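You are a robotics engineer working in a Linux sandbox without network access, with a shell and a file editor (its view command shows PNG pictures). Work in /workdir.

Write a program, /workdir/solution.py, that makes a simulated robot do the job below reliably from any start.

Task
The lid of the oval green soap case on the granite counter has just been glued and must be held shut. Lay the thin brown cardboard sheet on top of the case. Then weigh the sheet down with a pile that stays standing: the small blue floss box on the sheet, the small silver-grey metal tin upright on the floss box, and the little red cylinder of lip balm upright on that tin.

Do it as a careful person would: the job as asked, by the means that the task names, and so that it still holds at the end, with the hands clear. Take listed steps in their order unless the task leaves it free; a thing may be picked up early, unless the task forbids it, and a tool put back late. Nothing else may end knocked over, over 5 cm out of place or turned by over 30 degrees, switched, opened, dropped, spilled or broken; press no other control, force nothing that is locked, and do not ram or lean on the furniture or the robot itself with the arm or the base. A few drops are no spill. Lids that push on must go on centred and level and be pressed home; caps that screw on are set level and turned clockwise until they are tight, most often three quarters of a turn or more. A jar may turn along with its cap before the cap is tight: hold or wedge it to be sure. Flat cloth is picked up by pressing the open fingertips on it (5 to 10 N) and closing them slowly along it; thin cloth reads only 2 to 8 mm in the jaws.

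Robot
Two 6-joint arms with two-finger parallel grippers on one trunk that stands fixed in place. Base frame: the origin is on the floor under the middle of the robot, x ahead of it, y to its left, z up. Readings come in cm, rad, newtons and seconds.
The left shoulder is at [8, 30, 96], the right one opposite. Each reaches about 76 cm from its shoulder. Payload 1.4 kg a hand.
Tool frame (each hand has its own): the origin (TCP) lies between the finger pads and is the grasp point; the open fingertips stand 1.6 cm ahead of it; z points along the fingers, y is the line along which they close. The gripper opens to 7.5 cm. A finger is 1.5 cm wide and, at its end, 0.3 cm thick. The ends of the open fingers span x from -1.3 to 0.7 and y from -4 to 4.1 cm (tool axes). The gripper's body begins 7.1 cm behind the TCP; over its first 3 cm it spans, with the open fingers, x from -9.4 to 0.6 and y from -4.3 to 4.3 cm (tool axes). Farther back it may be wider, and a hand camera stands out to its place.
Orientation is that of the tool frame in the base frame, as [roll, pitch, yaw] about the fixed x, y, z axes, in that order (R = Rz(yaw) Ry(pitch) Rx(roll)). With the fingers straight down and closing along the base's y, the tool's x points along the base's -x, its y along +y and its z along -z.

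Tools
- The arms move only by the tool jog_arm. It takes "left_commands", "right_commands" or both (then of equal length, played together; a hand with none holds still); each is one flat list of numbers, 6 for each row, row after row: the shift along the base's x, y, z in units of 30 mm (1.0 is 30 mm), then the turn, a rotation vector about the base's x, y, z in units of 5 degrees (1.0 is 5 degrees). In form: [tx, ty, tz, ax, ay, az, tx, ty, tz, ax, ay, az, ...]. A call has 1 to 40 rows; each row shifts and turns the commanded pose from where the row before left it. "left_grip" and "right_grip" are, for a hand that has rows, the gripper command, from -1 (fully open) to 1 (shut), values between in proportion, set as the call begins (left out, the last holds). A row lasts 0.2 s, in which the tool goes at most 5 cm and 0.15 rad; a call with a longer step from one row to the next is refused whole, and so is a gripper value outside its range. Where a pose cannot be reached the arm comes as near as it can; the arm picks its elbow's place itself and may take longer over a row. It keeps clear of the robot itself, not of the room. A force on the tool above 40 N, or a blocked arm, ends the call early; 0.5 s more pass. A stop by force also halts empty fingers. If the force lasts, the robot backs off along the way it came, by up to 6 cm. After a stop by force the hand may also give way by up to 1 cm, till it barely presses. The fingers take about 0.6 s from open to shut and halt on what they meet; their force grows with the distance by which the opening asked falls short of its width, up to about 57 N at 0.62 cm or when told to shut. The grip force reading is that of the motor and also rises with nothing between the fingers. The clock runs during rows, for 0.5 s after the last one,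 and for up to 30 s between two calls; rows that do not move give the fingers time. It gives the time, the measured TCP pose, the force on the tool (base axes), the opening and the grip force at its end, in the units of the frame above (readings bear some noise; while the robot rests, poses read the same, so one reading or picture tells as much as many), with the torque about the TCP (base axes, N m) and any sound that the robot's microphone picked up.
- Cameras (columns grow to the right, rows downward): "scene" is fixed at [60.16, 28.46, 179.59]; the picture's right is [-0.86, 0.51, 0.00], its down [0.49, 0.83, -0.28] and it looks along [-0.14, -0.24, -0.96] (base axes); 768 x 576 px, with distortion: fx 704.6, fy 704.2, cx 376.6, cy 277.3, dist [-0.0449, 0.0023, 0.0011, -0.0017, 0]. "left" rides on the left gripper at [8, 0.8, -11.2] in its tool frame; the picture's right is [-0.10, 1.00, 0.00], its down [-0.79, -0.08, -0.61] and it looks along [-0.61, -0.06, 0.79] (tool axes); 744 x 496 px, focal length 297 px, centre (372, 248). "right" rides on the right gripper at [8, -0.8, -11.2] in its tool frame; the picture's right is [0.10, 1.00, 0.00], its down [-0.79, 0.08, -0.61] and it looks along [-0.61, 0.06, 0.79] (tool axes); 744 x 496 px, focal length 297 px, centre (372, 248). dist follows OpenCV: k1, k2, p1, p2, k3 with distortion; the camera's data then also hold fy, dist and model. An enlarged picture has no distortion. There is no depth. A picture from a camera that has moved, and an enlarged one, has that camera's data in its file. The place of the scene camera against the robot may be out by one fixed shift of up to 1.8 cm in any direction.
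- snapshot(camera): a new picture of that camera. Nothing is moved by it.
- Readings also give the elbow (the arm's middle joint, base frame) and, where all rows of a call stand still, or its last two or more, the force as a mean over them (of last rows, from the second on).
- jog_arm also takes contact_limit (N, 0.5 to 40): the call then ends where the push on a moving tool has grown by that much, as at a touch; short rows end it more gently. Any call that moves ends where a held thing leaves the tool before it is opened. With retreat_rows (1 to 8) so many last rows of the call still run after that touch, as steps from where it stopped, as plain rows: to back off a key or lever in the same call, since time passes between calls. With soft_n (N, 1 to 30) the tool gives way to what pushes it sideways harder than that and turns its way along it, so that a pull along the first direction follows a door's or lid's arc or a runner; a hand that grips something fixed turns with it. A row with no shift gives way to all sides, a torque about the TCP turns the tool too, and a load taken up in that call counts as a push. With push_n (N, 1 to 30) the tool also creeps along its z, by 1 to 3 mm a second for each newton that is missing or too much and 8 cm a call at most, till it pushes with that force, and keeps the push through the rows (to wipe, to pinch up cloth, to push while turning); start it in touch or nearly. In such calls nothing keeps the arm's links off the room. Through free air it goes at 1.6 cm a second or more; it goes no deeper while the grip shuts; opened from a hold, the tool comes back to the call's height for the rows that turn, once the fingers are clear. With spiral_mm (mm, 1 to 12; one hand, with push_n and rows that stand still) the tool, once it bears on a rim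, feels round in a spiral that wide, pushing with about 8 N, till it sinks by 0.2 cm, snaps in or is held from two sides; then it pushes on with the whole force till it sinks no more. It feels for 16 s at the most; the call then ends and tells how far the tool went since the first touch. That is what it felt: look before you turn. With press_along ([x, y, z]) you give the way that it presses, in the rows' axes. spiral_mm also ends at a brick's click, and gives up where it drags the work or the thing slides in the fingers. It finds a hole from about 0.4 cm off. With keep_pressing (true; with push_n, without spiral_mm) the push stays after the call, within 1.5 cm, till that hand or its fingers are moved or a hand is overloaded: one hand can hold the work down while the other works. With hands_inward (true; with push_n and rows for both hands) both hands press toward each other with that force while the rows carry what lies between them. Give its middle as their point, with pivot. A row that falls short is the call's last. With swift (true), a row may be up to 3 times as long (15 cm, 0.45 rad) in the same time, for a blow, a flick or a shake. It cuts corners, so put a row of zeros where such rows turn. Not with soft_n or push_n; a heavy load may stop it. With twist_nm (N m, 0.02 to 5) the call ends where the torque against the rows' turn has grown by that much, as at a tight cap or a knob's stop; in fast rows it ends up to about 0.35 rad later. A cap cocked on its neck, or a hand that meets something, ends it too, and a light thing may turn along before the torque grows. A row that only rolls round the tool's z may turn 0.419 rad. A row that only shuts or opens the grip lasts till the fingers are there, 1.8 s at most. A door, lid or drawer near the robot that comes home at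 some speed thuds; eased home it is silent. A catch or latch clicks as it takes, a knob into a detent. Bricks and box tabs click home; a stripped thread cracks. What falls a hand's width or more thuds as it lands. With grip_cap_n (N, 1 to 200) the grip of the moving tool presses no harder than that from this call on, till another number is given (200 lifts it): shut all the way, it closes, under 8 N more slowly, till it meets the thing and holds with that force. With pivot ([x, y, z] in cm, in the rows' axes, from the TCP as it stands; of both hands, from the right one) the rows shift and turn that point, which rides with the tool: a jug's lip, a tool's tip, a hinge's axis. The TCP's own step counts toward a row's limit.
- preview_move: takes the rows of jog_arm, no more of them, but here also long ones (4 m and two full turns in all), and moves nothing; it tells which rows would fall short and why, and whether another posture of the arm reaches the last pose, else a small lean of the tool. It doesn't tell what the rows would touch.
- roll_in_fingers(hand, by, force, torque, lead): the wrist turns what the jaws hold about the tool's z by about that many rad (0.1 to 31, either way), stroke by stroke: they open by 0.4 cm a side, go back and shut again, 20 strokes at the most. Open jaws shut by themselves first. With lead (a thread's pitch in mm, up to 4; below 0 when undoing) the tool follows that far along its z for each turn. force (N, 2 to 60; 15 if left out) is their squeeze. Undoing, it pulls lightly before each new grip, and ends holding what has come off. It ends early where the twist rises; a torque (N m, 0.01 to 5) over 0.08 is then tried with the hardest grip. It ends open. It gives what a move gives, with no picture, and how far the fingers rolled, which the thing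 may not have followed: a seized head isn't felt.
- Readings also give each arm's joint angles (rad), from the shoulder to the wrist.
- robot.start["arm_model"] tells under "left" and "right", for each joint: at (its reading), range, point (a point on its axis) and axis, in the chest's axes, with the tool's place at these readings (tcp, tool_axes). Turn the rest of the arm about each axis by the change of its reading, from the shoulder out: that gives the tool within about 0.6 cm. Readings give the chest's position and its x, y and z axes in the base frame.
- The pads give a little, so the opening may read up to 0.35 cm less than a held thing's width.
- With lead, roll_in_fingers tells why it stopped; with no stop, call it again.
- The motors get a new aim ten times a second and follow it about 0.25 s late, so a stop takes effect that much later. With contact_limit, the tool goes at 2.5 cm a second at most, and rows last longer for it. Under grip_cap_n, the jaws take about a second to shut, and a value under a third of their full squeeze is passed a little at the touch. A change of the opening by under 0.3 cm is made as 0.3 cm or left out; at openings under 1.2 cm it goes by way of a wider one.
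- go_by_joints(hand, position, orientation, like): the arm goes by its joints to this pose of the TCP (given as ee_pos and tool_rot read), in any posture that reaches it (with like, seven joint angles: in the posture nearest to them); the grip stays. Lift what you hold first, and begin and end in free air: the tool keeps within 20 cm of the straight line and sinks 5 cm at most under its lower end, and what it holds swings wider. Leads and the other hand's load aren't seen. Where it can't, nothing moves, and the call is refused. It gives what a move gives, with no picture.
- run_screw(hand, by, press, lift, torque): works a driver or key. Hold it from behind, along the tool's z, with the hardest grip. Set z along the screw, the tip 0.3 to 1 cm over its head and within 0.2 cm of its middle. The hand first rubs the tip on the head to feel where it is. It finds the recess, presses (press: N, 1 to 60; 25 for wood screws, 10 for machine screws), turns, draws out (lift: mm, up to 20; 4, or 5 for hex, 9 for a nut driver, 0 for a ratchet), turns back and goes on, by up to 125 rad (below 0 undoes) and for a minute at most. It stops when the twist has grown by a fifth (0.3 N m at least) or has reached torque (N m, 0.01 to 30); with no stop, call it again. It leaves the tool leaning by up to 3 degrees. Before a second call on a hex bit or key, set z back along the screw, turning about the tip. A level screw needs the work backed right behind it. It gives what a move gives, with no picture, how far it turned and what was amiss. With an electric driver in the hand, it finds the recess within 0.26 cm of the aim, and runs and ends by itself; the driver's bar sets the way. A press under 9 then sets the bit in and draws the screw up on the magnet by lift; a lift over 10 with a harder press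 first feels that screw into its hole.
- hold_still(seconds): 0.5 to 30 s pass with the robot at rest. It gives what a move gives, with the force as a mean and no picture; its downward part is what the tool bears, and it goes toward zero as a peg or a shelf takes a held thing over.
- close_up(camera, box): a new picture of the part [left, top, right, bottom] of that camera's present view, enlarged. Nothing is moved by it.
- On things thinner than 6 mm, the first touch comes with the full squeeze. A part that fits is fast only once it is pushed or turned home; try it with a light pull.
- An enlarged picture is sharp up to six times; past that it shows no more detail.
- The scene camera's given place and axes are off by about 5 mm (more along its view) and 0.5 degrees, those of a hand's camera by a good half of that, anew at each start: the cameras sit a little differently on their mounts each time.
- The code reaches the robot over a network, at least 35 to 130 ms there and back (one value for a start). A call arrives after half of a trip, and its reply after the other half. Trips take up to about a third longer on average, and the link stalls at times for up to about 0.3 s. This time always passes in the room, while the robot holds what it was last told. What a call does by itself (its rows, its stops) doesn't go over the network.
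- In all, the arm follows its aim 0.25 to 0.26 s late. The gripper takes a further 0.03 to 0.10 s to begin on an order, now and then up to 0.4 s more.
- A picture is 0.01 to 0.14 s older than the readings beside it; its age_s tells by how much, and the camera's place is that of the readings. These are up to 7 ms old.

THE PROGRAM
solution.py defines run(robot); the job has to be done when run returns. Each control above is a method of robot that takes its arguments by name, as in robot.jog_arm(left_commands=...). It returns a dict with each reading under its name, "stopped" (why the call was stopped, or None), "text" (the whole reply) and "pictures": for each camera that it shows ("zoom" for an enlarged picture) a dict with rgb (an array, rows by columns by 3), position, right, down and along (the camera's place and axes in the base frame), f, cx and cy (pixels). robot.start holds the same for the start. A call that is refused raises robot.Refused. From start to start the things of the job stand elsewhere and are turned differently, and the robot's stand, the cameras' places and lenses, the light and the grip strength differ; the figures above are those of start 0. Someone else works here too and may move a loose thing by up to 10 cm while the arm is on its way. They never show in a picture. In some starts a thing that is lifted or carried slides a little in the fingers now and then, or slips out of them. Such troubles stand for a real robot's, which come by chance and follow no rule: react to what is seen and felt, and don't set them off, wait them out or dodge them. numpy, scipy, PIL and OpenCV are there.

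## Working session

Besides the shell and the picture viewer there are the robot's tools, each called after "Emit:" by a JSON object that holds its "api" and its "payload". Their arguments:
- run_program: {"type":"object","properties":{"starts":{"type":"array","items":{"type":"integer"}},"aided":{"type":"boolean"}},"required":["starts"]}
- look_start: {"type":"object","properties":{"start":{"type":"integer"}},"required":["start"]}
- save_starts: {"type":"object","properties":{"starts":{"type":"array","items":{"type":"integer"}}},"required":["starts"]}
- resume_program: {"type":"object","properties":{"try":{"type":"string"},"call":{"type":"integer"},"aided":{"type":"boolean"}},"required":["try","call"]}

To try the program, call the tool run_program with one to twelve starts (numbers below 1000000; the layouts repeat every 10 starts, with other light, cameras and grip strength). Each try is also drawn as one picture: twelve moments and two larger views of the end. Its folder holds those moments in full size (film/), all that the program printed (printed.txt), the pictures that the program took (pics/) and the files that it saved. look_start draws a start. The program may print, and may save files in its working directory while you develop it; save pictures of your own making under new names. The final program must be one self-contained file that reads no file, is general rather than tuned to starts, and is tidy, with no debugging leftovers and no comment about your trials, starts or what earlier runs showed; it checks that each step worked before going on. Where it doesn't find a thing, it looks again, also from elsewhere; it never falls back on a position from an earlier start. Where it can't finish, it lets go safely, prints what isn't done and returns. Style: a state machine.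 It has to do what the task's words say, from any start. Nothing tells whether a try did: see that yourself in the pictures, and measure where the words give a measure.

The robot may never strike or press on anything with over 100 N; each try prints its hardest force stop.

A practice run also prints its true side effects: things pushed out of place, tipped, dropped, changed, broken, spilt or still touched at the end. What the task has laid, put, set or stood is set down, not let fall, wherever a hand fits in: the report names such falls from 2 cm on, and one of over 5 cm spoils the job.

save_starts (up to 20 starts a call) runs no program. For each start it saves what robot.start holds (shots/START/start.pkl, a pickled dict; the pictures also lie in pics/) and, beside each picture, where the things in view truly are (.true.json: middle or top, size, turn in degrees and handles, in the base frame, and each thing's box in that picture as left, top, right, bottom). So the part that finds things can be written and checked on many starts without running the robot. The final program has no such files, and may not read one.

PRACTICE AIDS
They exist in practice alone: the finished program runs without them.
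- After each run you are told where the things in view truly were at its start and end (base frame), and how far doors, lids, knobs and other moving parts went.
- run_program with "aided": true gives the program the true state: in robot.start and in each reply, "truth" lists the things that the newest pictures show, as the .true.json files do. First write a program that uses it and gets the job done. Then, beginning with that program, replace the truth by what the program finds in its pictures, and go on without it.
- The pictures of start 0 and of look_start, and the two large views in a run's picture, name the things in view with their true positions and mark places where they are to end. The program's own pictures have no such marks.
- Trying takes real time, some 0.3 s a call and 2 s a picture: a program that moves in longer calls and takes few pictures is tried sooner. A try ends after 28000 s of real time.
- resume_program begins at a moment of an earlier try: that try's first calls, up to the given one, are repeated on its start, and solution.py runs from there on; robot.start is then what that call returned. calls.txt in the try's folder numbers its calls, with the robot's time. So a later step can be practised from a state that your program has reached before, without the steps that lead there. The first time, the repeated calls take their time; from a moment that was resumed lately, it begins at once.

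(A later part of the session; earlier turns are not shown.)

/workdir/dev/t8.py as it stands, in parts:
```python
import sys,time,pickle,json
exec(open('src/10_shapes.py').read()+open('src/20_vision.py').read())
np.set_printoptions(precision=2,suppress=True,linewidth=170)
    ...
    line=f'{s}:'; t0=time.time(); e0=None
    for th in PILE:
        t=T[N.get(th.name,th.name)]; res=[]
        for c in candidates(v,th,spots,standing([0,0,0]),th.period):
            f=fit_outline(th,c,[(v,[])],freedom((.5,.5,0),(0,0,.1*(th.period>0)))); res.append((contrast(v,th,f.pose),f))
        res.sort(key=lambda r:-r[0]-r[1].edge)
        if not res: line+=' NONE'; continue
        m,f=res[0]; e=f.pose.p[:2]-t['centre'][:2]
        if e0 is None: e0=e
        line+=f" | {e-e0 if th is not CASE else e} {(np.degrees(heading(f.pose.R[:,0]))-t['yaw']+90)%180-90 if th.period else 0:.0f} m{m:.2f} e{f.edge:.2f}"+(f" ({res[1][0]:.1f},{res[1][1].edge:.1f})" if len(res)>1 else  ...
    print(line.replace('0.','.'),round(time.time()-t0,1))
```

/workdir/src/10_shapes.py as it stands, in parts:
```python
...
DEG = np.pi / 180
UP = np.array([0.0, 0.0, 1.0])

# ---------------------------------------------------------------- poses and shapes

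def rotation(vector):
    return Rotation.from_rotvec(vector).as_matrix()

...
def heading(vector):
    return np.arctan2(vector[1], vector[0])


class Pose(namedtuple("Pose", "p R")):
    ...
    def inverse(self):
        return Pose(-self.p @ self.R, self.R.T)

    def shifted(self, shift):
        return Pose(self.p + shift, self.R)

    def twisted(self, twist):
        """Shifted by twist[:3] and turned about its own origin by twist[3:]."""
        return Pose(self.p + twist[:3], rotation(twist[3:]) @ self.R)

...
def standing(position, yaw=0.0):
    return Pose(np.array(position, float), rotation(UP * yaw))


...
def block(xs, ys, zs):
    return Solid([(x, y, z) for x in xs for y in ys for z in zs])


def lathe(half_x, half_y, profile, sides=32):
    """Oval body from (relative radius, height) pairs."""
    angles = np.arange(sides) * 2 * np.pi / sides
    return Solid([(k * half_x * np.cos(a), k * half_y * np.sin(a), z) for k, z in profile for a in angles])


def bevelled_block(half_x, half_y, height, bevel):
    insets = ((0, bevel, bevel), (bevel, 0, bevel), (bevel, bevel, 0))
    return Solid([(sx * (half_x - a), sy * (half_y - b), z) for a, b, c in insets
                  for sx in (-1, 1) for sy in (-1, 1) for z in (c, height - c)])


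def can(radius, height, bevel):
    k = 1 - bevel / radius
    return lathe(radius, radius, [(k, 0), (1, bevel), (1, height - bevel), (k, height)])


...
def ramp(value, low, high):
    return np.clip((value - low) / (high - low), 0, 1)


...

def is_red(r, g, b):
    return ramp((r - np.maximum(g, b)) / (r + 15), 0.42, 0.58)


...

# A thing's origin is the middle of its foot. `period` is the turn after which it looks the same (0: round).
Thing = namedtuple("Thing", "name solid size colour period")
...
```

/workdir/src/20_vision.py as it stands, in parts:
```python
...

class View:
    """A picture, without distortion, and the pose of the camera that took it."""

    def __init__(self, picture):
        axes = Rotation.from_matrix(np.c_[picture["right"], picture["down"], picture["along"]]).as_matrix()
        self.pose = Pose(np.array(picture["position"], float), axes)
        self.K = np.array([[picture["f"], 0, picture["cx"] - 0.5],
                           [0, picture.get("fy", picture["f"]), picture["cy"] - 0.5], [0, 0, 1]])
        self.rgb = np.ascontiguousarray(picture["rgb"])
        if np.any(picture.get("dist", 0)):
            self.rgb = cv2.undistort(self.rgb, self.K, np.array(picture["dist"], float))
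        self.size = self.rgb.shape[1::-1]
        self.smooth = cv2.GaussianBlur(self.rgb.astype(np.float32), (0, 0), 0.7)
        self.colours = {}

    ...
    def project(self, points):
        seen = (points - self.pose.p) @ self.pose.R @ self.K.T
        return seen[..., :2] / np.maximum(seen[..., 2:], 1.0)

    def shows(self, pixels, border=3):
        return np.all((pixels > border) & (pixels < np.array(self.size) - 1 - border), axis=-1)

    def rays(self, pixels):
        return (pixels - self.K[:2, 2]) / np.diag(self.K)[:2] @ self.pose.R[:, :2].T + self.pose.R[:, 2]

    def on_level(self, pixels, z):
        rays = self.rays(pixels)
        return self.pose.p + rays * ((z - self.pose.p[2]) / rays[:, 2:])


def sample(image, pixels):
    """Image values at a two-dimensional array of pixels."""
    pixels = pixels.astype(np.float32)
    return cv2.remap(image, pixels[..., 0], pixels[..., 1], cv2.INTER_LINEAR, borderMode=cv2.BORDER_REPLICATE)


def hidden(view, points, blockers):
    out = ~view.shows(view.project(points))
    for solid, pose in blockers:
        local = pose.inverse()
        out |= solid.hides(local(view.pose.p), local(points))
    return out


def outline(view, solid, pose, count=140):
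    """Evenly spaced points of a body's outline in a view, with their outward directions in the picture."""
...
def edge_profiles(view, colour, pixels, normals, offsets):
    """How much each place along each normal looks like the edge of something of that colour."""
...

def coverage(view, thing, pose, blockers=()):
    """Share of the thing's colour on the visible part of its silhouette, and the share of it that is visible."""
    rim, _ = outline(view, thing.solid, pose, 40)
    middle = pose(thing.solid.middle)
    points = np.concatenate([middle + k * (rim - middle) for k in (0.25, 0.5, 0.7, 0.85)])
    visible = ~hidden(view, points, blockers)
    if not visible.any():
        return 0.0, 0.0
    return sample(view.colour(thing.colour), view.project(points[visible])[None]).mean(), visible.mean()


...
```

View /workdir/dev/m.png

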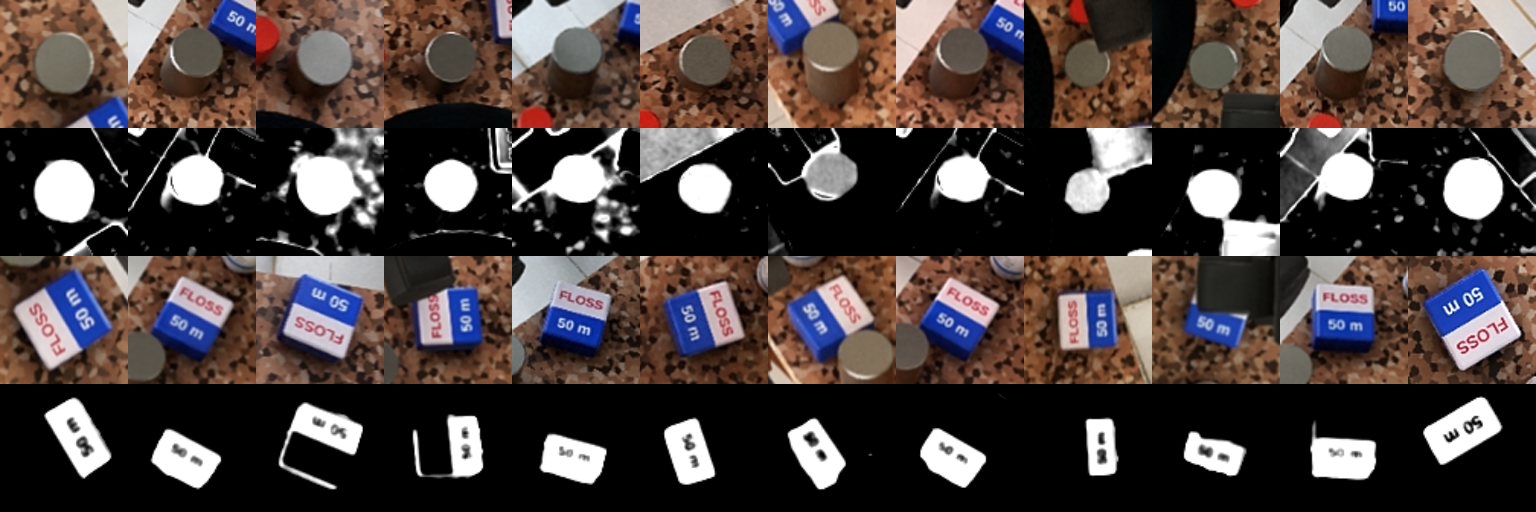

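```bash
cd /workdir
python3 - <<'E'
s=open('src/10_shapes.py').read()
i=s.index("# A thing's origin")
s=s[:i]+'''# A thing's origin is the middle of its foot. `side` and `top` list the (solid, colour) patches that it shows from
# there. `period` is the turn after which it looks the same (0: round); `grips` are heights at which to hold it.
Thing = namedtuple("Thing", "name solid size side top period grips")


def make_thing(name, solid, colour, period, grips=(), top=None):
    side = ((solid, colour),)
    return Thing(name, solid, tuple(np.ptp(solid.corners, axis=0)), side, top or side, period, grips)


CASE = make_thing("soap case", lathe(6.45, 4.6, [(0.66, 0), (0.93, 1), (1, 2.35), (0.95, 3.35), (0.63, 4)]),
                  is_green, np.pi)
SHEET = make_thing("cardboard sheet", block((-9.25, 9.25), (-5, 5), (0, 0.4)), is_cardboard, np.pi)
FLOSS = make_thing("floss box", bevelled_block(2.9, 3.1, 3.0, 0.2), is_blue, 2 * np.pi, (1.8, 2.2, 2.6),
                   top=((block((-2.85, 2.85), (-3.05, 0), (0.1, 2.9)), is_blue),
                        (block((-2.75, 2.75), (0, 2.95), (2.98, 3)), is_label)))
TIN = make_thing("tin", can(2.4, 7.0, 0.15), is_metal, 0, (4.2, 5.2),
                 top=((lathe(2.35, 2.35, [(1, 6.9), (1, 6.95)]), is_metal),))
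BALM = make_thing("lip balm", can(1.6, 6.0, 0.15), is_red, 0, (3.6, 4.5))
PILE = (CASE, SHEET, FLOSS, TIN, BALM)


'''
s=s.replace('''def is_red(''','''def is_label(r, g, b):
    return ramp((b - g) / (r + 15), -0.12, -0.05) * ramp(r, 90, 130)


def is_granite(r, g, b):
    return ramp((r - b) / (r + 15), 0.15, 0.3) * ramp(r - g, 0, 5)


def is_red(''')
open('src/10_shapes.py','w').write(s)

s=open('src/20_vision.py').read()
i=s.index("def coverage(")
s=s[:i]+'''def patches(view, thing, pose):
    """The coloured patches by which a thing is known from where the view is taken."""
    eye = pose.inverse()(view.pose.p) - thing.solid.middle
    return thing.top if eye[2] > 0.75 * np.linalg.norm(eye) else thing.side


def coverage(view, solid, colour, pose, blockers):
    """The colour at the visible ones of 160 points spread over a silhouette."""
    rim, _ = outline(view, solid, pose, 40)
    middle = pose(solid.middle)
    points = np.concatenate([middle + k * (rim - middle) for k in (0.25, 0.5, 0.7, 0.85)])
    return sample(view.colour(colour), view.project(points)[None])[0][~hidden(view, points, blockers)]


# Shares: of the visible outline that lies on edges, of the visible area with the right colour, of the area in view.
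Fit = namedtuple("Fit", "pose edge colour visible")


def freedom(shift, turn=(0, 0, 0), axes=np.eye(3)):
    """Twists, as columns, by which a pose is uncertain: so much along and about each of the given axes."""
    twists = np.kron(np.eye(2), axes) * np.r_[shift, turn]
    return twists[:, np.any(twists, axis=0)]


def fit_outline(group, views, free, blockers=()):
    """Move a group of (thing, pose) as one, by up to 2.5 times `free`, till its outlines lie on edges in the views.

    `blockers` are the other (solid, pose) pairs that may hide it. The fit tells the pose of the first thing.
    """
    guess = group[0][1]
    rng = np.random.default_rng(0)
    amount, edge = np.zeros(free.shape[1]), 0.0

    def sights(anchor):
        placed = [(thing, anchor @ guess.inverse() @ pose) for thing, pose in group]
        for view in views:
            for thing, pose in placed:
                others = [(other.solid, at) for other, at in placed if other is not thing] + list(blockers)
                for solid, colour in patches(view, thing, pose):
                    yield view, solid, colour, pose, others

    for scope in (2.5, 0.8, 0, 0, 0):
        anchor = guess.twisted(free @ amount)
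        rates, lines = [], []
        for view, solid, colour, pose, others in sights(anchor):
            points, normals = outline(view, solid, pose)
            visible = ~hidden(view, points, others)
            points, normals = points[visible], normals[visible]
            if len(points):
                pixels = view.project(points)
                moved = points + 0.01 * (free[:3].T[:, None] + np.cross(free[3:].T[:, None], points - anchor.p))
                rates.append(100 * np.einsum("kni,ni->nk", view.project(moved) - pixels, normals))
                lines.append((view, colour, pixels, normals))
        if sum(map(len, rates)) < 15:
            return Fit(guess, 0.0, 0.0, 0.0)
        rates = np.concatenate(rates)
        reach = np.ceil(min(80, 2.5 + scope * np.linalg.norm(rates, axis=1).max()))
        offsets = np.arange(-reach, reach + 0.1, 0.5)
        strength, score = map(np.concatenate, zip(*(edge_profiles(*line, offsets) for line in lines)))
        if scope:
            amount = amount + coarse_step(score, rates, reach, scope, amount, rng)
        else:
            step, edge = fine_step(strength, score, rates, offsets, amount)
            amount = amount + step
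    anchor = guess.twisted(free @ amount)
    seen = [coverage(*sight) for sight in sights(anchor)]
    colours = np.concatenate(seen)
    return Fit(anchor, edge, colours.sum() / max(len(colours), 1), max(map(len, seen)) / 160)


def coarse_step(score, rates, reach, scope, amount, rng):
    """Random search, narrowing round the best trials, for the step that puts most outline points on edges."""
    rows, size = np.arange(len(rates)), rates.shape[1]
    trials = rng.uniform(-scope, scope, (3000, size))
    for blur in (0.25, 0.12, 0.05, 0.02):
        width = np.clip(blur * reach, 1.0, 8.0)
        soft = cv2.GaussianBlur(cv2.dilate(score, np.ones((1, int(width) | 1))), (0, 1), width)
        index = np.clip(np.rint(2 * (trials @ rates.T + reach)).astype(int), 0, score.shape[1] - 1)
        merit = soft[rows, index].mean(1) - 0.002 * ((trials + amount) ** 2).sum(1)
        best = trials[np.argsort(-merit)[:40]]
        trials = np.repeat(best, 40, 0) + rng.normal(0, 0.6 * blur * scope, (1600, size))
        trials[:40] = best
    return best[0]


def fine_step(strength, score, rates, offsets, amount):
    """Robust least-squares step onto the nearest edges, and the share of the outline that then lies on one."""
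    rows = np.arange(len(rates))
    peak = np.clip(score.argmax(1), 2, len(offsets) - 3)
    around = peak[:, None] + np.arange(-2, 3)
    near = strength[rows[:, None], around]
    near = near - near.min(1, keepdims=True) + 1e-6
    target = (near * offsets[around]).sum(1) / near.sum(1)
    found, step = score[rows, peak], np.zeros_like(amount)
    for _ in range(4):
        weighted = rates.T * found / (1 + (target - rates @ step) ** 2 / 0.5)
        step = np.linalg.solve(weighted @ rates + np.eye(len(amount)), weighted @ target - amount)
    return step, np.mean((found > 0.12) & (np.abs(target - rates @ step) < 1.2))


def contrast(view, thing, pose):
    """Share of the right colour within a thing's patches, less that in a band round them."""
    band = max(2, int(0.8 * view.K[0, 0] / np.linalg.norm(pose.p - view.pose.p)))
    merits = []
    for solid, colour in patches(view, thing, pose):
        hull = cv2.convexHull(view.project(pose(solid.corners)).astype(np.float32))[:, 0]
        low = np.maximum(hull.min(0).astype(int) - band, 0)
        high = np.minimum(hull.max(0).astype(int) + band + 1, view.size)
        if np.any(high - low < 3):
            return -1.0
        inside = np.zeros((high - low)[::-1], np.uint8)
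        cv2.fillConvexPoly(inside, np.rint(4 * (hull - low)).astype(np.int32), 1, shift=2)
        ring = cv2.dilate(inside, np.ones((2 * band + 1,) * 2, np.uint8)) - inside
        patch = view.colour(colour)[low[1]:high[1], low[0]:high[0]]
        merits.append((patch * inside).sum() / max(cv2.contourArea(hull), inside.sum(), 1) - cv2.mean(patch, ring)[0])
    return (min(merits) + np.mean(merits)) / 2


def candidates(view, thing, spots, rest, period, count=3):
    """The best few poses of a thing that rests as `rest` does, turned about the vertical, at one of `spots`."""
    solid, colour = patches(view, thing, standing(np.median(spots, axis=0)) @ rest)[0]
    middle = rest(solid.middle)
    pixels = view.project(spots + UP * middle[2])
    scale = solid.radius * view.K[0, 0] / np.median(np.linalg.norm(spots - view.pose.p, axis=1))
    inner, outer = (sample(cv2.GaussianBlur(view.colour(colour), (0, 0), k * scale), pixels[None])[0]
                    for k in (0.35, 1.0))
    promise = np.where(view.shows(pixels), inner - 0.7 * outer, -1)
    centred = rest.shifted(-middle * [1, 1, 0])
    yaws = np.arange(0, period - 0.01, 15 * DEG) if period else [0.0]
    poses = [standing(spot, yaw) @ centred for spot in spots[np.argsort(-promise)[:120]] for yaw in yaws]
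    out = []
    for merit, k in sorted(((contrast(view, thing, pose), k) for k, pose in enumerate(poses)), reverse=True):
        if merit < 0.2 or len(out) == count:
            break
        if all(np.linalg.norm(poses[k].p - other.p) > 3 for other in out):
            out.append(poses[k])
    return out


'''
open('src/20_vision.py','w').write(s)
s=open('dev/t8.py').read()
s=s.replace("fit_outline(th,c,[(v,[])],","fit_outline([(th,c)],[v],").replace("for th in PILE:","for th in PILE:").replace('e{f.edge:.2f}"','e{f.edge:.2f}"').replace("    print(line.replace('0.','.'),round(time.time()-t0,1))","    p=line.replace('0.','.').split('|'); print(p[0],p[3],'|',p[4],round(time.time()-t0,1))").replace("line+=' NONE'","line+='| NONE'")
open('dev/t8.py','w').write(s)
E
python3 dev/t8.py $(seq 0 19)
```

```text
0:   [-.4  -.18] 1 m.87 e.96 (.2,.6)  |  [-.39 -.04] 0 m.92 e.97 (.4,.5)  1.4
1:   [ .05 -.13] -0 m.80 e.82 (.3,.5)  |  [-.08 -.17] 0 m.59 e.67 (.5,.6)  1.1
2:   [-.03  .2 ] 0 m.89 e.92 (.3,.5)  |  [.04 .1 ] 0 m.81 e.83 (.6,.6)  1.2
3:   [-1.87  2.03] 1 m.31 e.38  |  [-.27 -.06] 0 m.59 e1.00 (.5,.4)  1.1
4:   [.38 .02] -0 m.72 e.82 (.4,.6)  |  [ .18 -.12] 0 m.61 e.93 (.5,.6)  1.3
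5:   [ .07 -.36] 1 m.73 e.69 (-.0,.2)  |  [ .09 -.3 ] 0 m.93 e.89 (.5,.6)  1.3
6:   [-.13  .22] 0 m.85 e.90 (.3,.4)  |  [-.05  .16] 0 m.50 e.65 (.4,.5)  1.3
7:   [ .25 -.03] -1 m.69 e.88 (.2,.2)  |  [ .25 -.  ] 0 m.69 e.83 (.6,.6)  1.3
8:   [ .18 -.19] 1 m.33 e.54  |  [-.08 -.22] 0 m.91 e.97 (.4,.3)  1.1
9:   [ .39 -.07] -1 m.88 e.97 (.4,.4)  |  [ .23 -.03] 0 m.87 e.97 (.6,.5)  1.3
10:   [-.15  .24] 0 m.84 e.92 (.4,.4)  |  [27.99  .91] 0 m.44 e.32 (.3,.4)  1.3
11:   [.01 .26] 0 m.78 e.73 (.4,.4)  |  [-.05  .1 ] 0 m.60 e.66 (.4,.6)  1.2
12:   [-.28 -.06] 1 m.87 e.93 (.3,.5)  |  [-.15 -.12] 0 m.84 e.94 (.6,.6)  1.2
13:   [-1.89  2.46] -4 m.33 e.35  |  [ .08 -.16] 0 m.93 e1.00 (.5,.6)  1.1
14:   [-.13  .4 ] -1 m.82 e.93 (.4,.5)  |  [-.24  .35] 0 m.70 e.93 (.4,.4)  1.2
15:   NONE  |  [-.12  .25] 0 m.84 e.90 (.4,.7)  1.1
16:   [.1  .15] 0 m.85 e.96 (.4,.4)  |  [ 6.16 16.17] 0 m.45 e.53 (.3,.3)  1.3
17:   [.1  .18] 0 m.73 e.95 (.4,.3)  |  [.06 .02] 0 m.72 e.90 (.6,.7)  1.3
18:   [ .07 -.18] 1 m.26 e.44  |  [-.15 -.24] 0 m.89 e.94 (.5,.3)  1.1
19:   [-.12  .4 ] -0 m.88 e.90 (.4,.5)  |  [-.22  .33] 0 m.90 e.98 (.3,.6)  1.3
```

```bash
cd /workdir; python3 - <<'E'
s=open('src/20_vision.py').read()
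s=s.replace('''        self.smooth = cv2.GaussianBlur(self.rgb.astype(np.float32), (0, 0), 0.7)
''','''        self.smooth = white_balanced(cv2.GaussianBlur(self.rgb.astype(np.float32), (0, 0), 0.7))
''')
s=s.replace('''class View:''','''def white_balanced(image):
    """The image with the colour cast taken out that its pale tiles show."""
    pixels = image[::4, ::4].reshape(-1, 3)
    top = pixels.max(1)
    pale = (top > 120) & (top < 250) & (pixels.min(1) > 0.75 * top)
    if pale.mean() < 0.08:
        return image
    cast = np.median(pixels[pale] / top[pale, None], axis=0)
    return image * (cast.mean() / cast)


class View:''')
open('src/20_vision.py','w').write(s)
E
cat > src/30_counter.py <<'E'
# ---------------------------------------------------------------- the counter

class Counter:
    """The counter top: its edges, a map of its granite, and the basin and clutter on it."""

    CELL = 0.08
    THICKNESS = 3.0

    def __init__(self, views, height, low, high):
        """Map the level `height` between the corners `low` and `high`; later views are laid over earlier ones."""
        self.z, self.origin = height, np.array(low, float)
        self.cells = tuple(((np.array(high) - low) / self.CELL).astype(int))
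        image = np.zeros((*self.cells[::-1], 3), np.float32)
        for view in views:
            seen = self.from_above(view, np.ones(view.rgb.shape[:2], np.float32)) > 0.999
            image[seen] = self.from_above(view, view.rgb)[seen]
        self.grey = cv2.cvtColor(image, cv2.COLOR_RGB2GRAY)
        self.granite = self.find_granite(image)
        rows, columns = np.nonzero(self.granite)
        if len(rows) * self.CELL ** 2 < 150:
            raise Trouble("the counter is not in view")
        self.front, self.right = self.origin + self.CELL * np.percentile([columns, rows], 0.5, axis=1)
        self.back, self.left = self.origin + self.CELL * np.percentile([columns, rows], 99.9, axis=1)
        self.fit_edges(views[0])
        self.basin = self.find_basin()
        self.clutter = np.full(self.granite.shape, np.inf, np.float32)

    def homography(self, view):
        """From cells of the map to pixels of the view."""
        corner = np.r_[self.origin, self.z] - view.pose.p
        return view.K @ view.pose.R.T @ np.c_[[self.CELL, 0, 0], [0, self.CELL, 0], corner]

    def from_above(self, view, image):
        flags = cv2.INTER_LINEAR | cv2.WARP_INVERSE_MAP
        return cv2.warpPerspective(image, self.homography(view), self.cells, flags=flags)

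    def disc(self, diameter):
        return cv2.getStructuringElement(cv2.MORPH_ELLIPSE, (int(diameter / self.CELL) | 1,) * 2)

    def find_granite(self, image):
        """Mask of the brown, speckled parts of the map that hang together."""
        def blur(values, width):
            return cv2.GaussianBlur(values, (0, 0), width / self.CELL)

        grain = blur(self.grey, 0.12) - cv2.medianBlur(self.grey.astype(np.uint8), 19)
        speckled = blur((np.abs(grain) > 0.05 * (blur(self.grey, 1.0) + 15)).astype(np.float32), 0.6) > 0.36
        brown = is_granite(*cv2.split(blur(image, 0.4))) > 0.2
        mask = cv2.morphologyEx((speckled & brown).astype(np.uint8), cv2.MORPH_CLOSE, self.disc(1.0))
        mask = cv2.morphologyEx(mask, cv2.MORPH_OPEN, self.disc(2.2))
        _, labels, stats, _ = cv2.connectedComponentsWithStats(mask)
        large = np.nonzero(stats[:, cv2.CC_STAT_AREA] * self.CELL ** 2 > 60)[0][1:]
        return np.isin(labels, large).astype(np.uint8)

    def fit_edges(self, view):
        """Sharpen the front and right edges on the outline of the slab."""
        solid = block((0, self.back - self.front), (0, self.left - self.right), (-self.THICKNESS, 0))
        corner = standing([self.front, self.right, self.z])
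        far = [block((x, 200), (y, 200), (-5, 1)) for x, y in ((30, -20), (-20, 50))]
        fit = fit_outline([(make_thing("counter", solid, is_granite, 0), corner)], [view],
                          freedom((0.6, 0.6, 0), (0, 0, 0.006)), [(part, corner) for part in far])
        self.corner = fit.pose
        self.front, self.right = fit.pose.p[:2]
        self.slab = solid

    def find_basin(self):
        """Middle and radius of the largest round gap in the granite."""
        gap = (self.granite == 0) & self.on_top(self.grid(), 0.0)
        depth = cv2.distanceTransform(np.pad(gap.astype(np.uint8), 1), cv2.DIST_L2, 5)[1:-1, 1:-1]
        _, radius, _, cell = cv2.minMaxLoc(depth)
        return self.origin + self.CELL * np.array(cell), radius * self.CELL

    def grid(self, step=1):
        columns, rows = np.meshgrid(*(np.arange(0, n, step) for n in self.cells))
        return np.dstack([self.origin + self.CELL * np.dstack([columns, rows]), np.full(rows.shape, self.z)])

    def on_top(self, points, margin):
        x, y = points[..., 0], points[..., 1]
        return (x > self.front + margin) & (x < self.back) & (y > self.right + margin) & (y < self.left - margin)

    def from_basin(self, points):
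        middle, radius = self.basin
        return np.linalg.norm(points[..., :2] - middle, axis=-1) - radius

    def spots(self):
        """Places, close together, at which something may stand."""
        points = self.grid(8).reshape(-1, 3)
        return points[self.on_top(points, -1.0) & (self.from_basin(points) > 0) & (self.from_clutter(points) > 1.0)]

    def note_clutter(self, view, known):
        """Whatever stands on the counter, apart from the `known` (thing, pose) pairs, is kept clear of."""
        cover = np.zeros(view.rgb.shape[:2], np.uint8)
        for thing, pose in known:
            cv2.fillConvexPoly(cover, cv2.convexHull(view.project(pose(thing.solid.corners)).astype(np.int32)), 1)
        free = cv2.dilate(self.from_above(view, cover), self.disc(3.0)) | self.granite
        grid = self.grid()
        clutter = ((free == 0) & self.on_top(grid, 0.5) & (self.from_basin(grid) > 1.0)).astype(np.uint8)
        clutter = cv2.morphologyEx(clutter, cv2.MORPH_OPEN, self.disc(3.0))
        self.clutter = cv2.distanceTransform(1 - clutter, cv2.DIST_L2, 5) * self.CELL

    def from_clutter(self, points):
        cell = np.clip(np.rint((points[..., :2] - self.origin) / self.CELL).astype(int), 0, np.array(self.cells) - 1)
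        return self.clutter[cell[..., 1], cell[..., 0]]

    def place_camera(self, view, blockers, searches):
        """The true pose of a camera that sees the granite and its covariance, or None."""
        view = copy.copy(view)
        grey = cv2.cvtColor(view.rgb, cv2.COLOR_RGB2GRAY).astype(np.float32)
        for search in searches:
            expected, found = self.match_granite(view, grey, blockers, search)
            if len(found) < 20:
                return None
            _, agree = cv2.findHomography(expected, found, cv2.RANSAC, 2.5 if search > 20 else 1.5, maxIters=5000)
            if agree is None or agree.sum() < 20:
                return None
            agree = agree.ravel() > 0
            points, found, guess = view.on_level(expected[agree], self.z), found[agree], view.pose

            def misses(twist):
                view.pose = guess.twisted(twist)
                return np.r_[(view.project(points) - found).ravel(), twist[:3] / 3, twist[3:] / 0.1]

            solved = least_squares(misses, np.zeros(6), loss="soft_l1")
            view.pose = guess.twisted(solved.x)
        return view.pose, 2.0 * np.linalg.inv(solved.jac.T @ solved.jac)

    def match_granite(self, view, grey, blockers, search):
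        """Pixels at which patches of the map are expected in a view, and those at which they are found."""
        (width, height), half_x, half_y = view.size, 12, 8
        homography = self.homography(view)
        fine = cv2.warpPerspective(self.grey, [[3, 0, 1], [0, 3, 1], [0, 0, 1]] @ homography, (3 * width, 3 * height))
        drawn = cv2.resize(fine, view.size, interpolation=cv2.INTER_AREA)
        usable = cv2.warpPerspective(self.granite, homography, view.size, flags=cv2.INTER_NEAREST)
        usable = cv2.erode(usable, np.ones((2 * half_y - 3, 2 * half_x - 3), np.uint8), borderValue=0)
        pixels = np.mgrid[half_x:width - half_x:12, half_y:height - half_y:8].reshape(2, -1).T
        pixels = pixels[(usable[pixels[:, 1], pixels[:, 0]] > 0) & (view.rays(pixels)[:, 2] < -0.1)]
        expected, found = [], []
        for x, y in pixels[~hidden(view, view.on_level(pixels, self.z), blockers)]:
            left, top = max(0, x - half_x - search), max(0, y - half_y - search)
            match = cv2.matchTemplate(grey[top:y + half_y + search + 1, left:x + half_x + search + 1],
                                      drawn[y - half_y:y + half_y + 1, x - half_x:x + half_x + 1], cv2.TM_CCOEFF_NORMED)
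            _, best, _, (i, j) = cv2.minMaxLoc(match)
            if best > 0.55 and 0 < i < match.shape[1] - 1 and 0 < j < match.shape[0] - 1:
                before, after = match[[j, j - 1], [i - 1, i]], match[[j, j + 1], [i + 1, i]]
                between = 0.5 * (before - after) / np.minimum(before + after - 2 * best, -1e-6)
                expected.append((x, y))
                found.append(between + (left + half_x + i, top + half_y + j))
        return np.array(expected, float), np.array(found)


E
python3 - <<'E'
s=open('/workdir/src/10_shapes.py').read()
s=s.replace('''

# ---------------------------------------------------------------- poses and shapes
''','''

class Trouble(Exception):
    """A step did not go as planned."""


# ---------------------------------------------------------------- poses and shapes
''')
open('/workdir/src/10_shapes.py','w').write(s)
E
cat > dev/t10.py <<'E'
import sys,time,pickle,json
exec(''.join(open(f'src/{n}.py').read() for n in('10_shapes','20_vision','30_counter')))
np.set_printoptions(precision=2,suppress=True,linewidth=170)
ims=[]
for s in map(int,sys.argv[1:]):
    d=pickle.load(open(f'shots/{s}/start.pkl','rb')); T={t['name']:t for t in json.load(open(f'shots/{s}/pics/000_scene.true.json'))['things']}
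    v=View(d['pictures']['scene']); S=T['cardboard sheet']['centre']; t0=time.time()
    C=Counter([v],86,(28,-25),(100,70))
    known=[]
    for th in PILE:
        res=[fit_outline([(th,c)],[v],freedom((.5,.5,0),(0,0,.1*(th.period>0)))) for c in candidates(v,th,C.spots(),standing([0,0,0]),th.period)]
        if res: known.append((th,max(res,key=lambda f:contrast(v,th,f.pose)+f.edge).pose))
    C.note_clutter(v,known); P=known[1][1].p
    print(s,np.array([C.front-P[0],C.right-P[1],C.left-P[1],np.degrees(heading(C.corner.R[:,0])),*(C.basin[0]-P[:2]),C.basin[1]]),round(time.time()-t0,1))
    o=C.from_above(v,v.rgb); cs,_=cv2.findContours(C.granite,cv2.RETR_LIST,cv2.CHAIN_APPROX_NONE); cv2.drawContours(o,cs,-1,(255,0,255),3)
    cs,_=cv2.findContours((C.clutter==0).astype(np.uint8),cv2.RETR_LIST,cv2.CHAIN_APPROX_NONE); cv2.drawContours(o,cs,-1,(0,255,255),5)
    c=lambda p:tuple(((np.array(p)-C.origin)/C.CELL).astype(int))
    cv2.rectangle(o,c((C.front,C.right)),c((C.back,C.left)),(255,255,0),2); cv2.circle(o,c(C.basin[0]),int(C.basin[1]/C.CELL),(0,255,0),3)
    for th,p in known: cv2.circle(o,c(p.p[:2]),10,(255,0,0),-1)
    ims.append(cv2.resize(o,None,fx=.28,fy=.28,interpolation=cv2.INTER_AREA))
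cv2.imwrite('dev/m.png',np.vstack([np.hstack(ims[i:i+6]) for i in range(0,len(ims)-5,6)])[...,::-1])
E
python3 dev/t10.py 0 1 2 3 4 5 7 9 10 12 16 19
```

```text
0 [ -2.89 -24.61  41.44   0.37  25.69  14.    15.98] 1.7
1 [ -4.66 -39.19  46.53   0.43  25.71  13.57  15.93] 1.5
2 [ -3.04 -13.88  43.38  -0.15  25.92  13.62  16.04] 1.5
3 [ -4.8  -32.9   44.65   0.22  25.9   13.69  15.9 ] 1.5
4 [ -2.04 -35.83  41.84  -0.13  21.88  12.72  12.4 ] 1.6
5 [ -2.82 -24.06  51.86   0.18  25.59  13.7   15.87] 1.5
7 [ -2.96 -13.73  47.17  -0.28  25.84  13.49  15.99] 1.5
9 [ -2.95 -26.9   43.34  -0.16  25.87  13.42  15.82] 1.6
10 [-10.19 -13.97  43.99   0.13  25.99  13.83  16.14] 1.7
12 [ -2.9  -13.85  43.15   0.29  25.79  13.79  16.04] 1.5
16 [ -2.99 -13.79  48.33  -0.19  26.34  13.37  16.15] 1.7
19 [ -3.03 -26.14  41.7   -0.06  26.11  13.78  16.22] 1.6
```

View /workdir/dev/m.png

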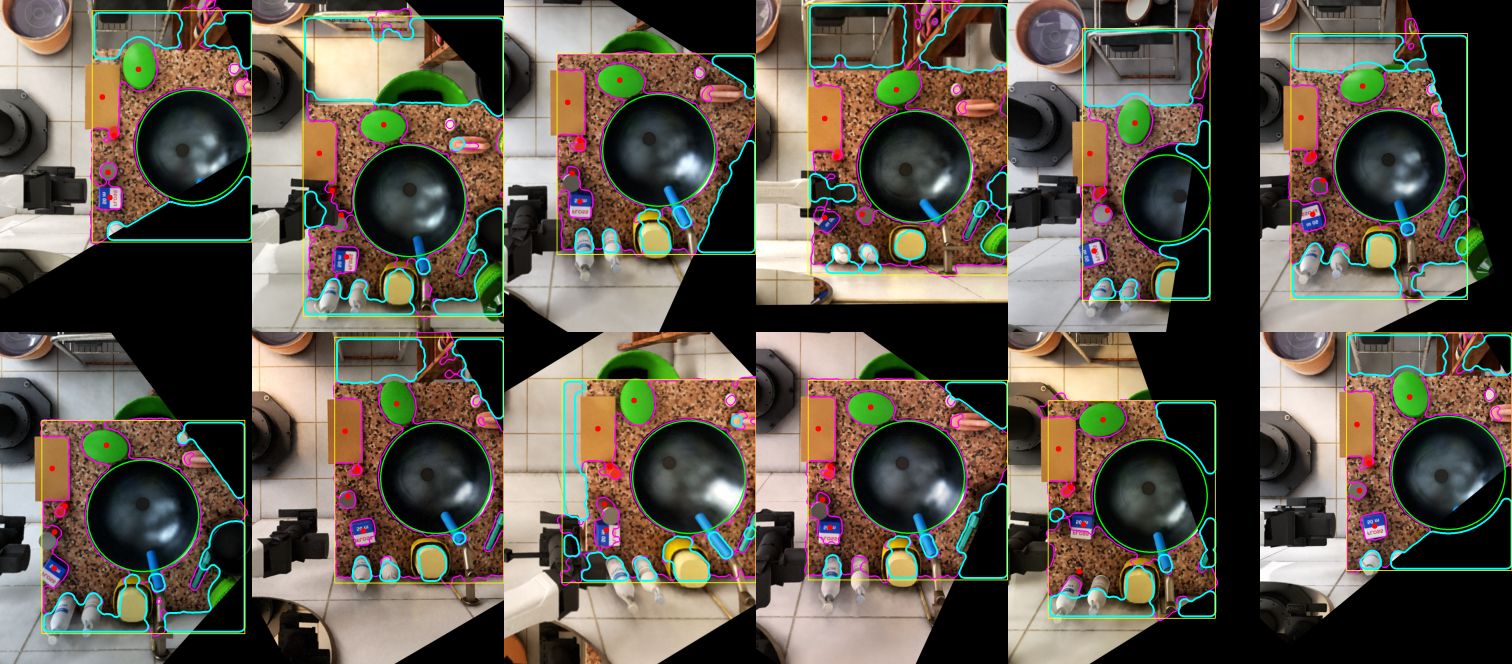

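```bash
cd /workdir; python3 - <<'E'
s=open('src/30_counter.py').read()
a=s.index("        rows, columns = np.nonzero(self.granite)"); b=s.index("        self.basin = self.find_basin()")
s=s[:a]+'''        columns = np.nonzero(self.granite.sum(0) * self.CELL > 11)[0]
        if len(columns) * self.CELL < 10:
            raise Trouble("the counter is not in view")
        rows = np.nonzero(self.granite[:, columns[0]:columns[0] + int(20 / self.CELL)].sum(1) * self.CELL > 4.5)[0]
        self.front, self.right = self.origin + self.CELL * np.array([columns[0], rows[0]])
        self.back, self.left = self.origin + self.CELL * np.array([columns[-1], rows[-1]])
        self.corner = standing([self.front, self.right, self.z])
        self.slab = block((0, 90), (0, 90), (-self.THICKNESS, 0))
        self.granite &= self.on_top(self.grid(), 0.0)
'''+s[b:]
a=s.index("    def fit_edges"); b=s.index("    def find_basin")
s=s[:a]+'''    def fit_edges(self, view, known):
        """Sharpen the front and right edges, where none of the `known` (thing, pose) pairs hides them."""
        far = [block((x, 200), (y, 200), (-5, 1)) for x, y in ((25, -20), (-20, self.left - self.right - 5))]
        blockers = [(part, self.corner) for part in far] + [(thing.solid, pose) for thing, pose in known]
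        slab = make_thing("counter", block((0, 40), (0, 60), (-self.THICKNESS, 0)), is_granite, 0)
        self.corner = fit_outline([(slab, self.corner)], [view], freedom((0.6, 0.6, 0), (0, 0, 0.006)), blockers).pose
        self.front, self.right = self.corner.p[:2]

'''+s[b:]
open('src/30_counter.py','w').write(s)
s=open('dev/t10.py').read()
s=s.replace("C.note_clutter(v,known)","C.fit_edges(v,known); C.note_clutter(v,known)").replace("print(s,np.array([C.front-P[0],","print(s,np.array([C.corner.inverse()(P)[0],")
open('dev/t10.py','w').write(s)
E
python3 dev/t10.py $(seq 0 19) | cut -c1-36 | paste - -
```

```text
0 [ 3.12 -3.76 40.16  0.3  25.69 14.	1 [  2.95 -13.63  41.49  -0.02  25.7
2 [  3.01 -13.88  41.94  -0.15  25.9	3 [  2.99 -14.06  41.53   0.09  25.9
4 [  2.85 -13.74  41.36  -0.23  21.3	5 [  2.9  -13.64  41.54   0.14  25.5
6 [ 3.03 -4.52 42.04  0.09 24.15 13.	7 [  2.9  -13.72  41.25  -0.25  25.8
8 [  2.99 -13.67  41.34   0.    25.8	9 [  2.95 -13.69  41.42  -0.5   25.8
10 [ 10.96 -29.95  13.49   0.05  23.	11 [  2.96 -13.83  41.99  -0.05  26.
12 [  2.98 -13.85  41.79   0.26  25.	13 [  2.96 -13.6   41.44  -0.05  25.
14 [  5.04 -34.34  42.41  -0.11  26.	15 [  2.97 -13.89  41.77  -0.12  26.
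16 [  2.92 -13.81  41.77  -0.08  25.	17 [  2.96 -13.75  41.95  -0.13  25.
18 [  3.01 -13.63  41.47   0.05  25.	19 [  3.   -13.99  40.74  -0.03  26.
```

```bash
cd /workdir; python3 - <<'E'
s=open('src/30_counter.py').read()
a=s.index("        columns = np.nonzero(self.granite.sum(0)"); b=s.index("        self.corner = standing([self.front")
s=s[:a]+'''        if self.granite.sum() * self.CELL ** 2 < 200:
            raise Trouble("the counter is not in view")
        rows = best_run(self.granite.mean(1) - 0.1)
        for _ in range(2):
            columns = best_run(self.granite[rows].mean(0) - 0.17)
            rows = best_run(self.granite[:, columns][:, :int(25 / self.CELL)].mean(1) - 0.22)
        self.front, self.right = self.origin + self.CELL * np.array([columns.start, rows.start])
        self.back, self.left = self.origin + self.CELL * np.array([columns.stop, rows.stop])
'''+s[b:]
s=s.replace('''class Counter:''','''def best_run(values):
    """The stretch of values with the largest sum."""
    sums = np.r_[0, np.cumsum(values)]
    stop = np.argmax(sums - np.minimum.accumulate(sums))
    return slice(np.argmin(sums[:stop + 1]), stop)


class Counter:''')
open('src/30_counter.py','w').write(s)
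E
python3 dev/t10.py 0 6 10 14 4 19 | cut -c1-56
```

```text
0 [  3.06 -13.76  36.96   0.42  25.69  14.    15.98] 1.6
6 [ 3.03 -5.31 42.2   0.12 21.59 13.24 12.24] 1.6
10 [ 9.24 -1.86 42.47  0.02 25.99 14.07 15.92] 1.6
14 [  4.93 -34.72  42.25   0.02  26.02  13.69  16.14] 1.
4 [  2.85 -13.75  41.6   -0.23  20.04  13.6   10.64] 1.7
19 [  3.   -13.99  40.58  -0.03  26.11  13.78  16.22] 1.
```

Emit:
{"api": "save_starts", "payload": {"starts": [20,21,22,23,24,25,26,27,28,29,30,32,34,35,36,37,39,40,46,49]}}

```text
shots/20: start.pkl, pics/000_scene.true.json, pics/000_right.true.json, pics/000_left.true.json
shots/21: start.pkl, pics/000_scene.true.json, pics/000_right.true.json, pics/000_left.true.json
shots/22: start.pkl, pics/000_scene.true.json, pics/000_right.true.json, pics/000_left.true.json
shots/23: start.pkl, pics/000_scene.true.json, pics/000_right.true.json, pics/000_left.true.json
shots/24: start.pkl, pics/000_scene.true.json, pics/000_right.true.json, pics/000_left.true.json
shots/25: start.pkl, pics/000_scene.true.json, pics/000_right.true.json, pics/000_left.true.json
shots/26: start.pkl, pics/000_scene.true.json, pics/000_right.true.json, pics/000_left.true.json
shots/27: start.pkl, pics/000_scene.true.json, pics/000_right.true.json, pics/000_left.true.json
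shots/28: start.pkl, pics/000_scene.true.json, pics/000_right.true.json, pics/000_left.true.json
shots/29: start.pkl, pics/000_scene.true.json, pics/000_right.true.json, pics/000_left.true.json
shots/30: start.pkl, pics/000_scene.true.json, pics/000_right.true.json, pics/000_left.true.json
shots/32: start.pkl, pics/000_scene.true.json, pics/000_right.true.json, pics/000_left.true.json
shots/34: start.pkl, pics/000_scene.true.json, pics/000_right.true.json, pics/000_left.true.json
shots/35: start.pkl, pics/000_scene.true.json, pics/000_right.true.json, pics/000_left.true.json
shots/36: start.pkl, pics/000_scene.true.json, pics/000_right.true.json, pics/000_left.true.json
shots/37: start.pkl, pics/000_scene.true.json, pics/000_right.true.json, pics/000_left.true.json
shots/39: start.pkl, pics/000_scene.true.json, pics/000_right.true.json, pics/000_left.true.json
shots/40: start.pkl, pics/000_scene.true.json, pics/000_right.true.json, pics/000_left.true.json
shots/46: start.pkl, pics/000_scene.true.json, pics/000_right.true.json, pics/000_left.true.json
shots/49: start.pkl, pics/000_scene.true.json, pics/000_right.true.json, pics/000_left.true.json
```

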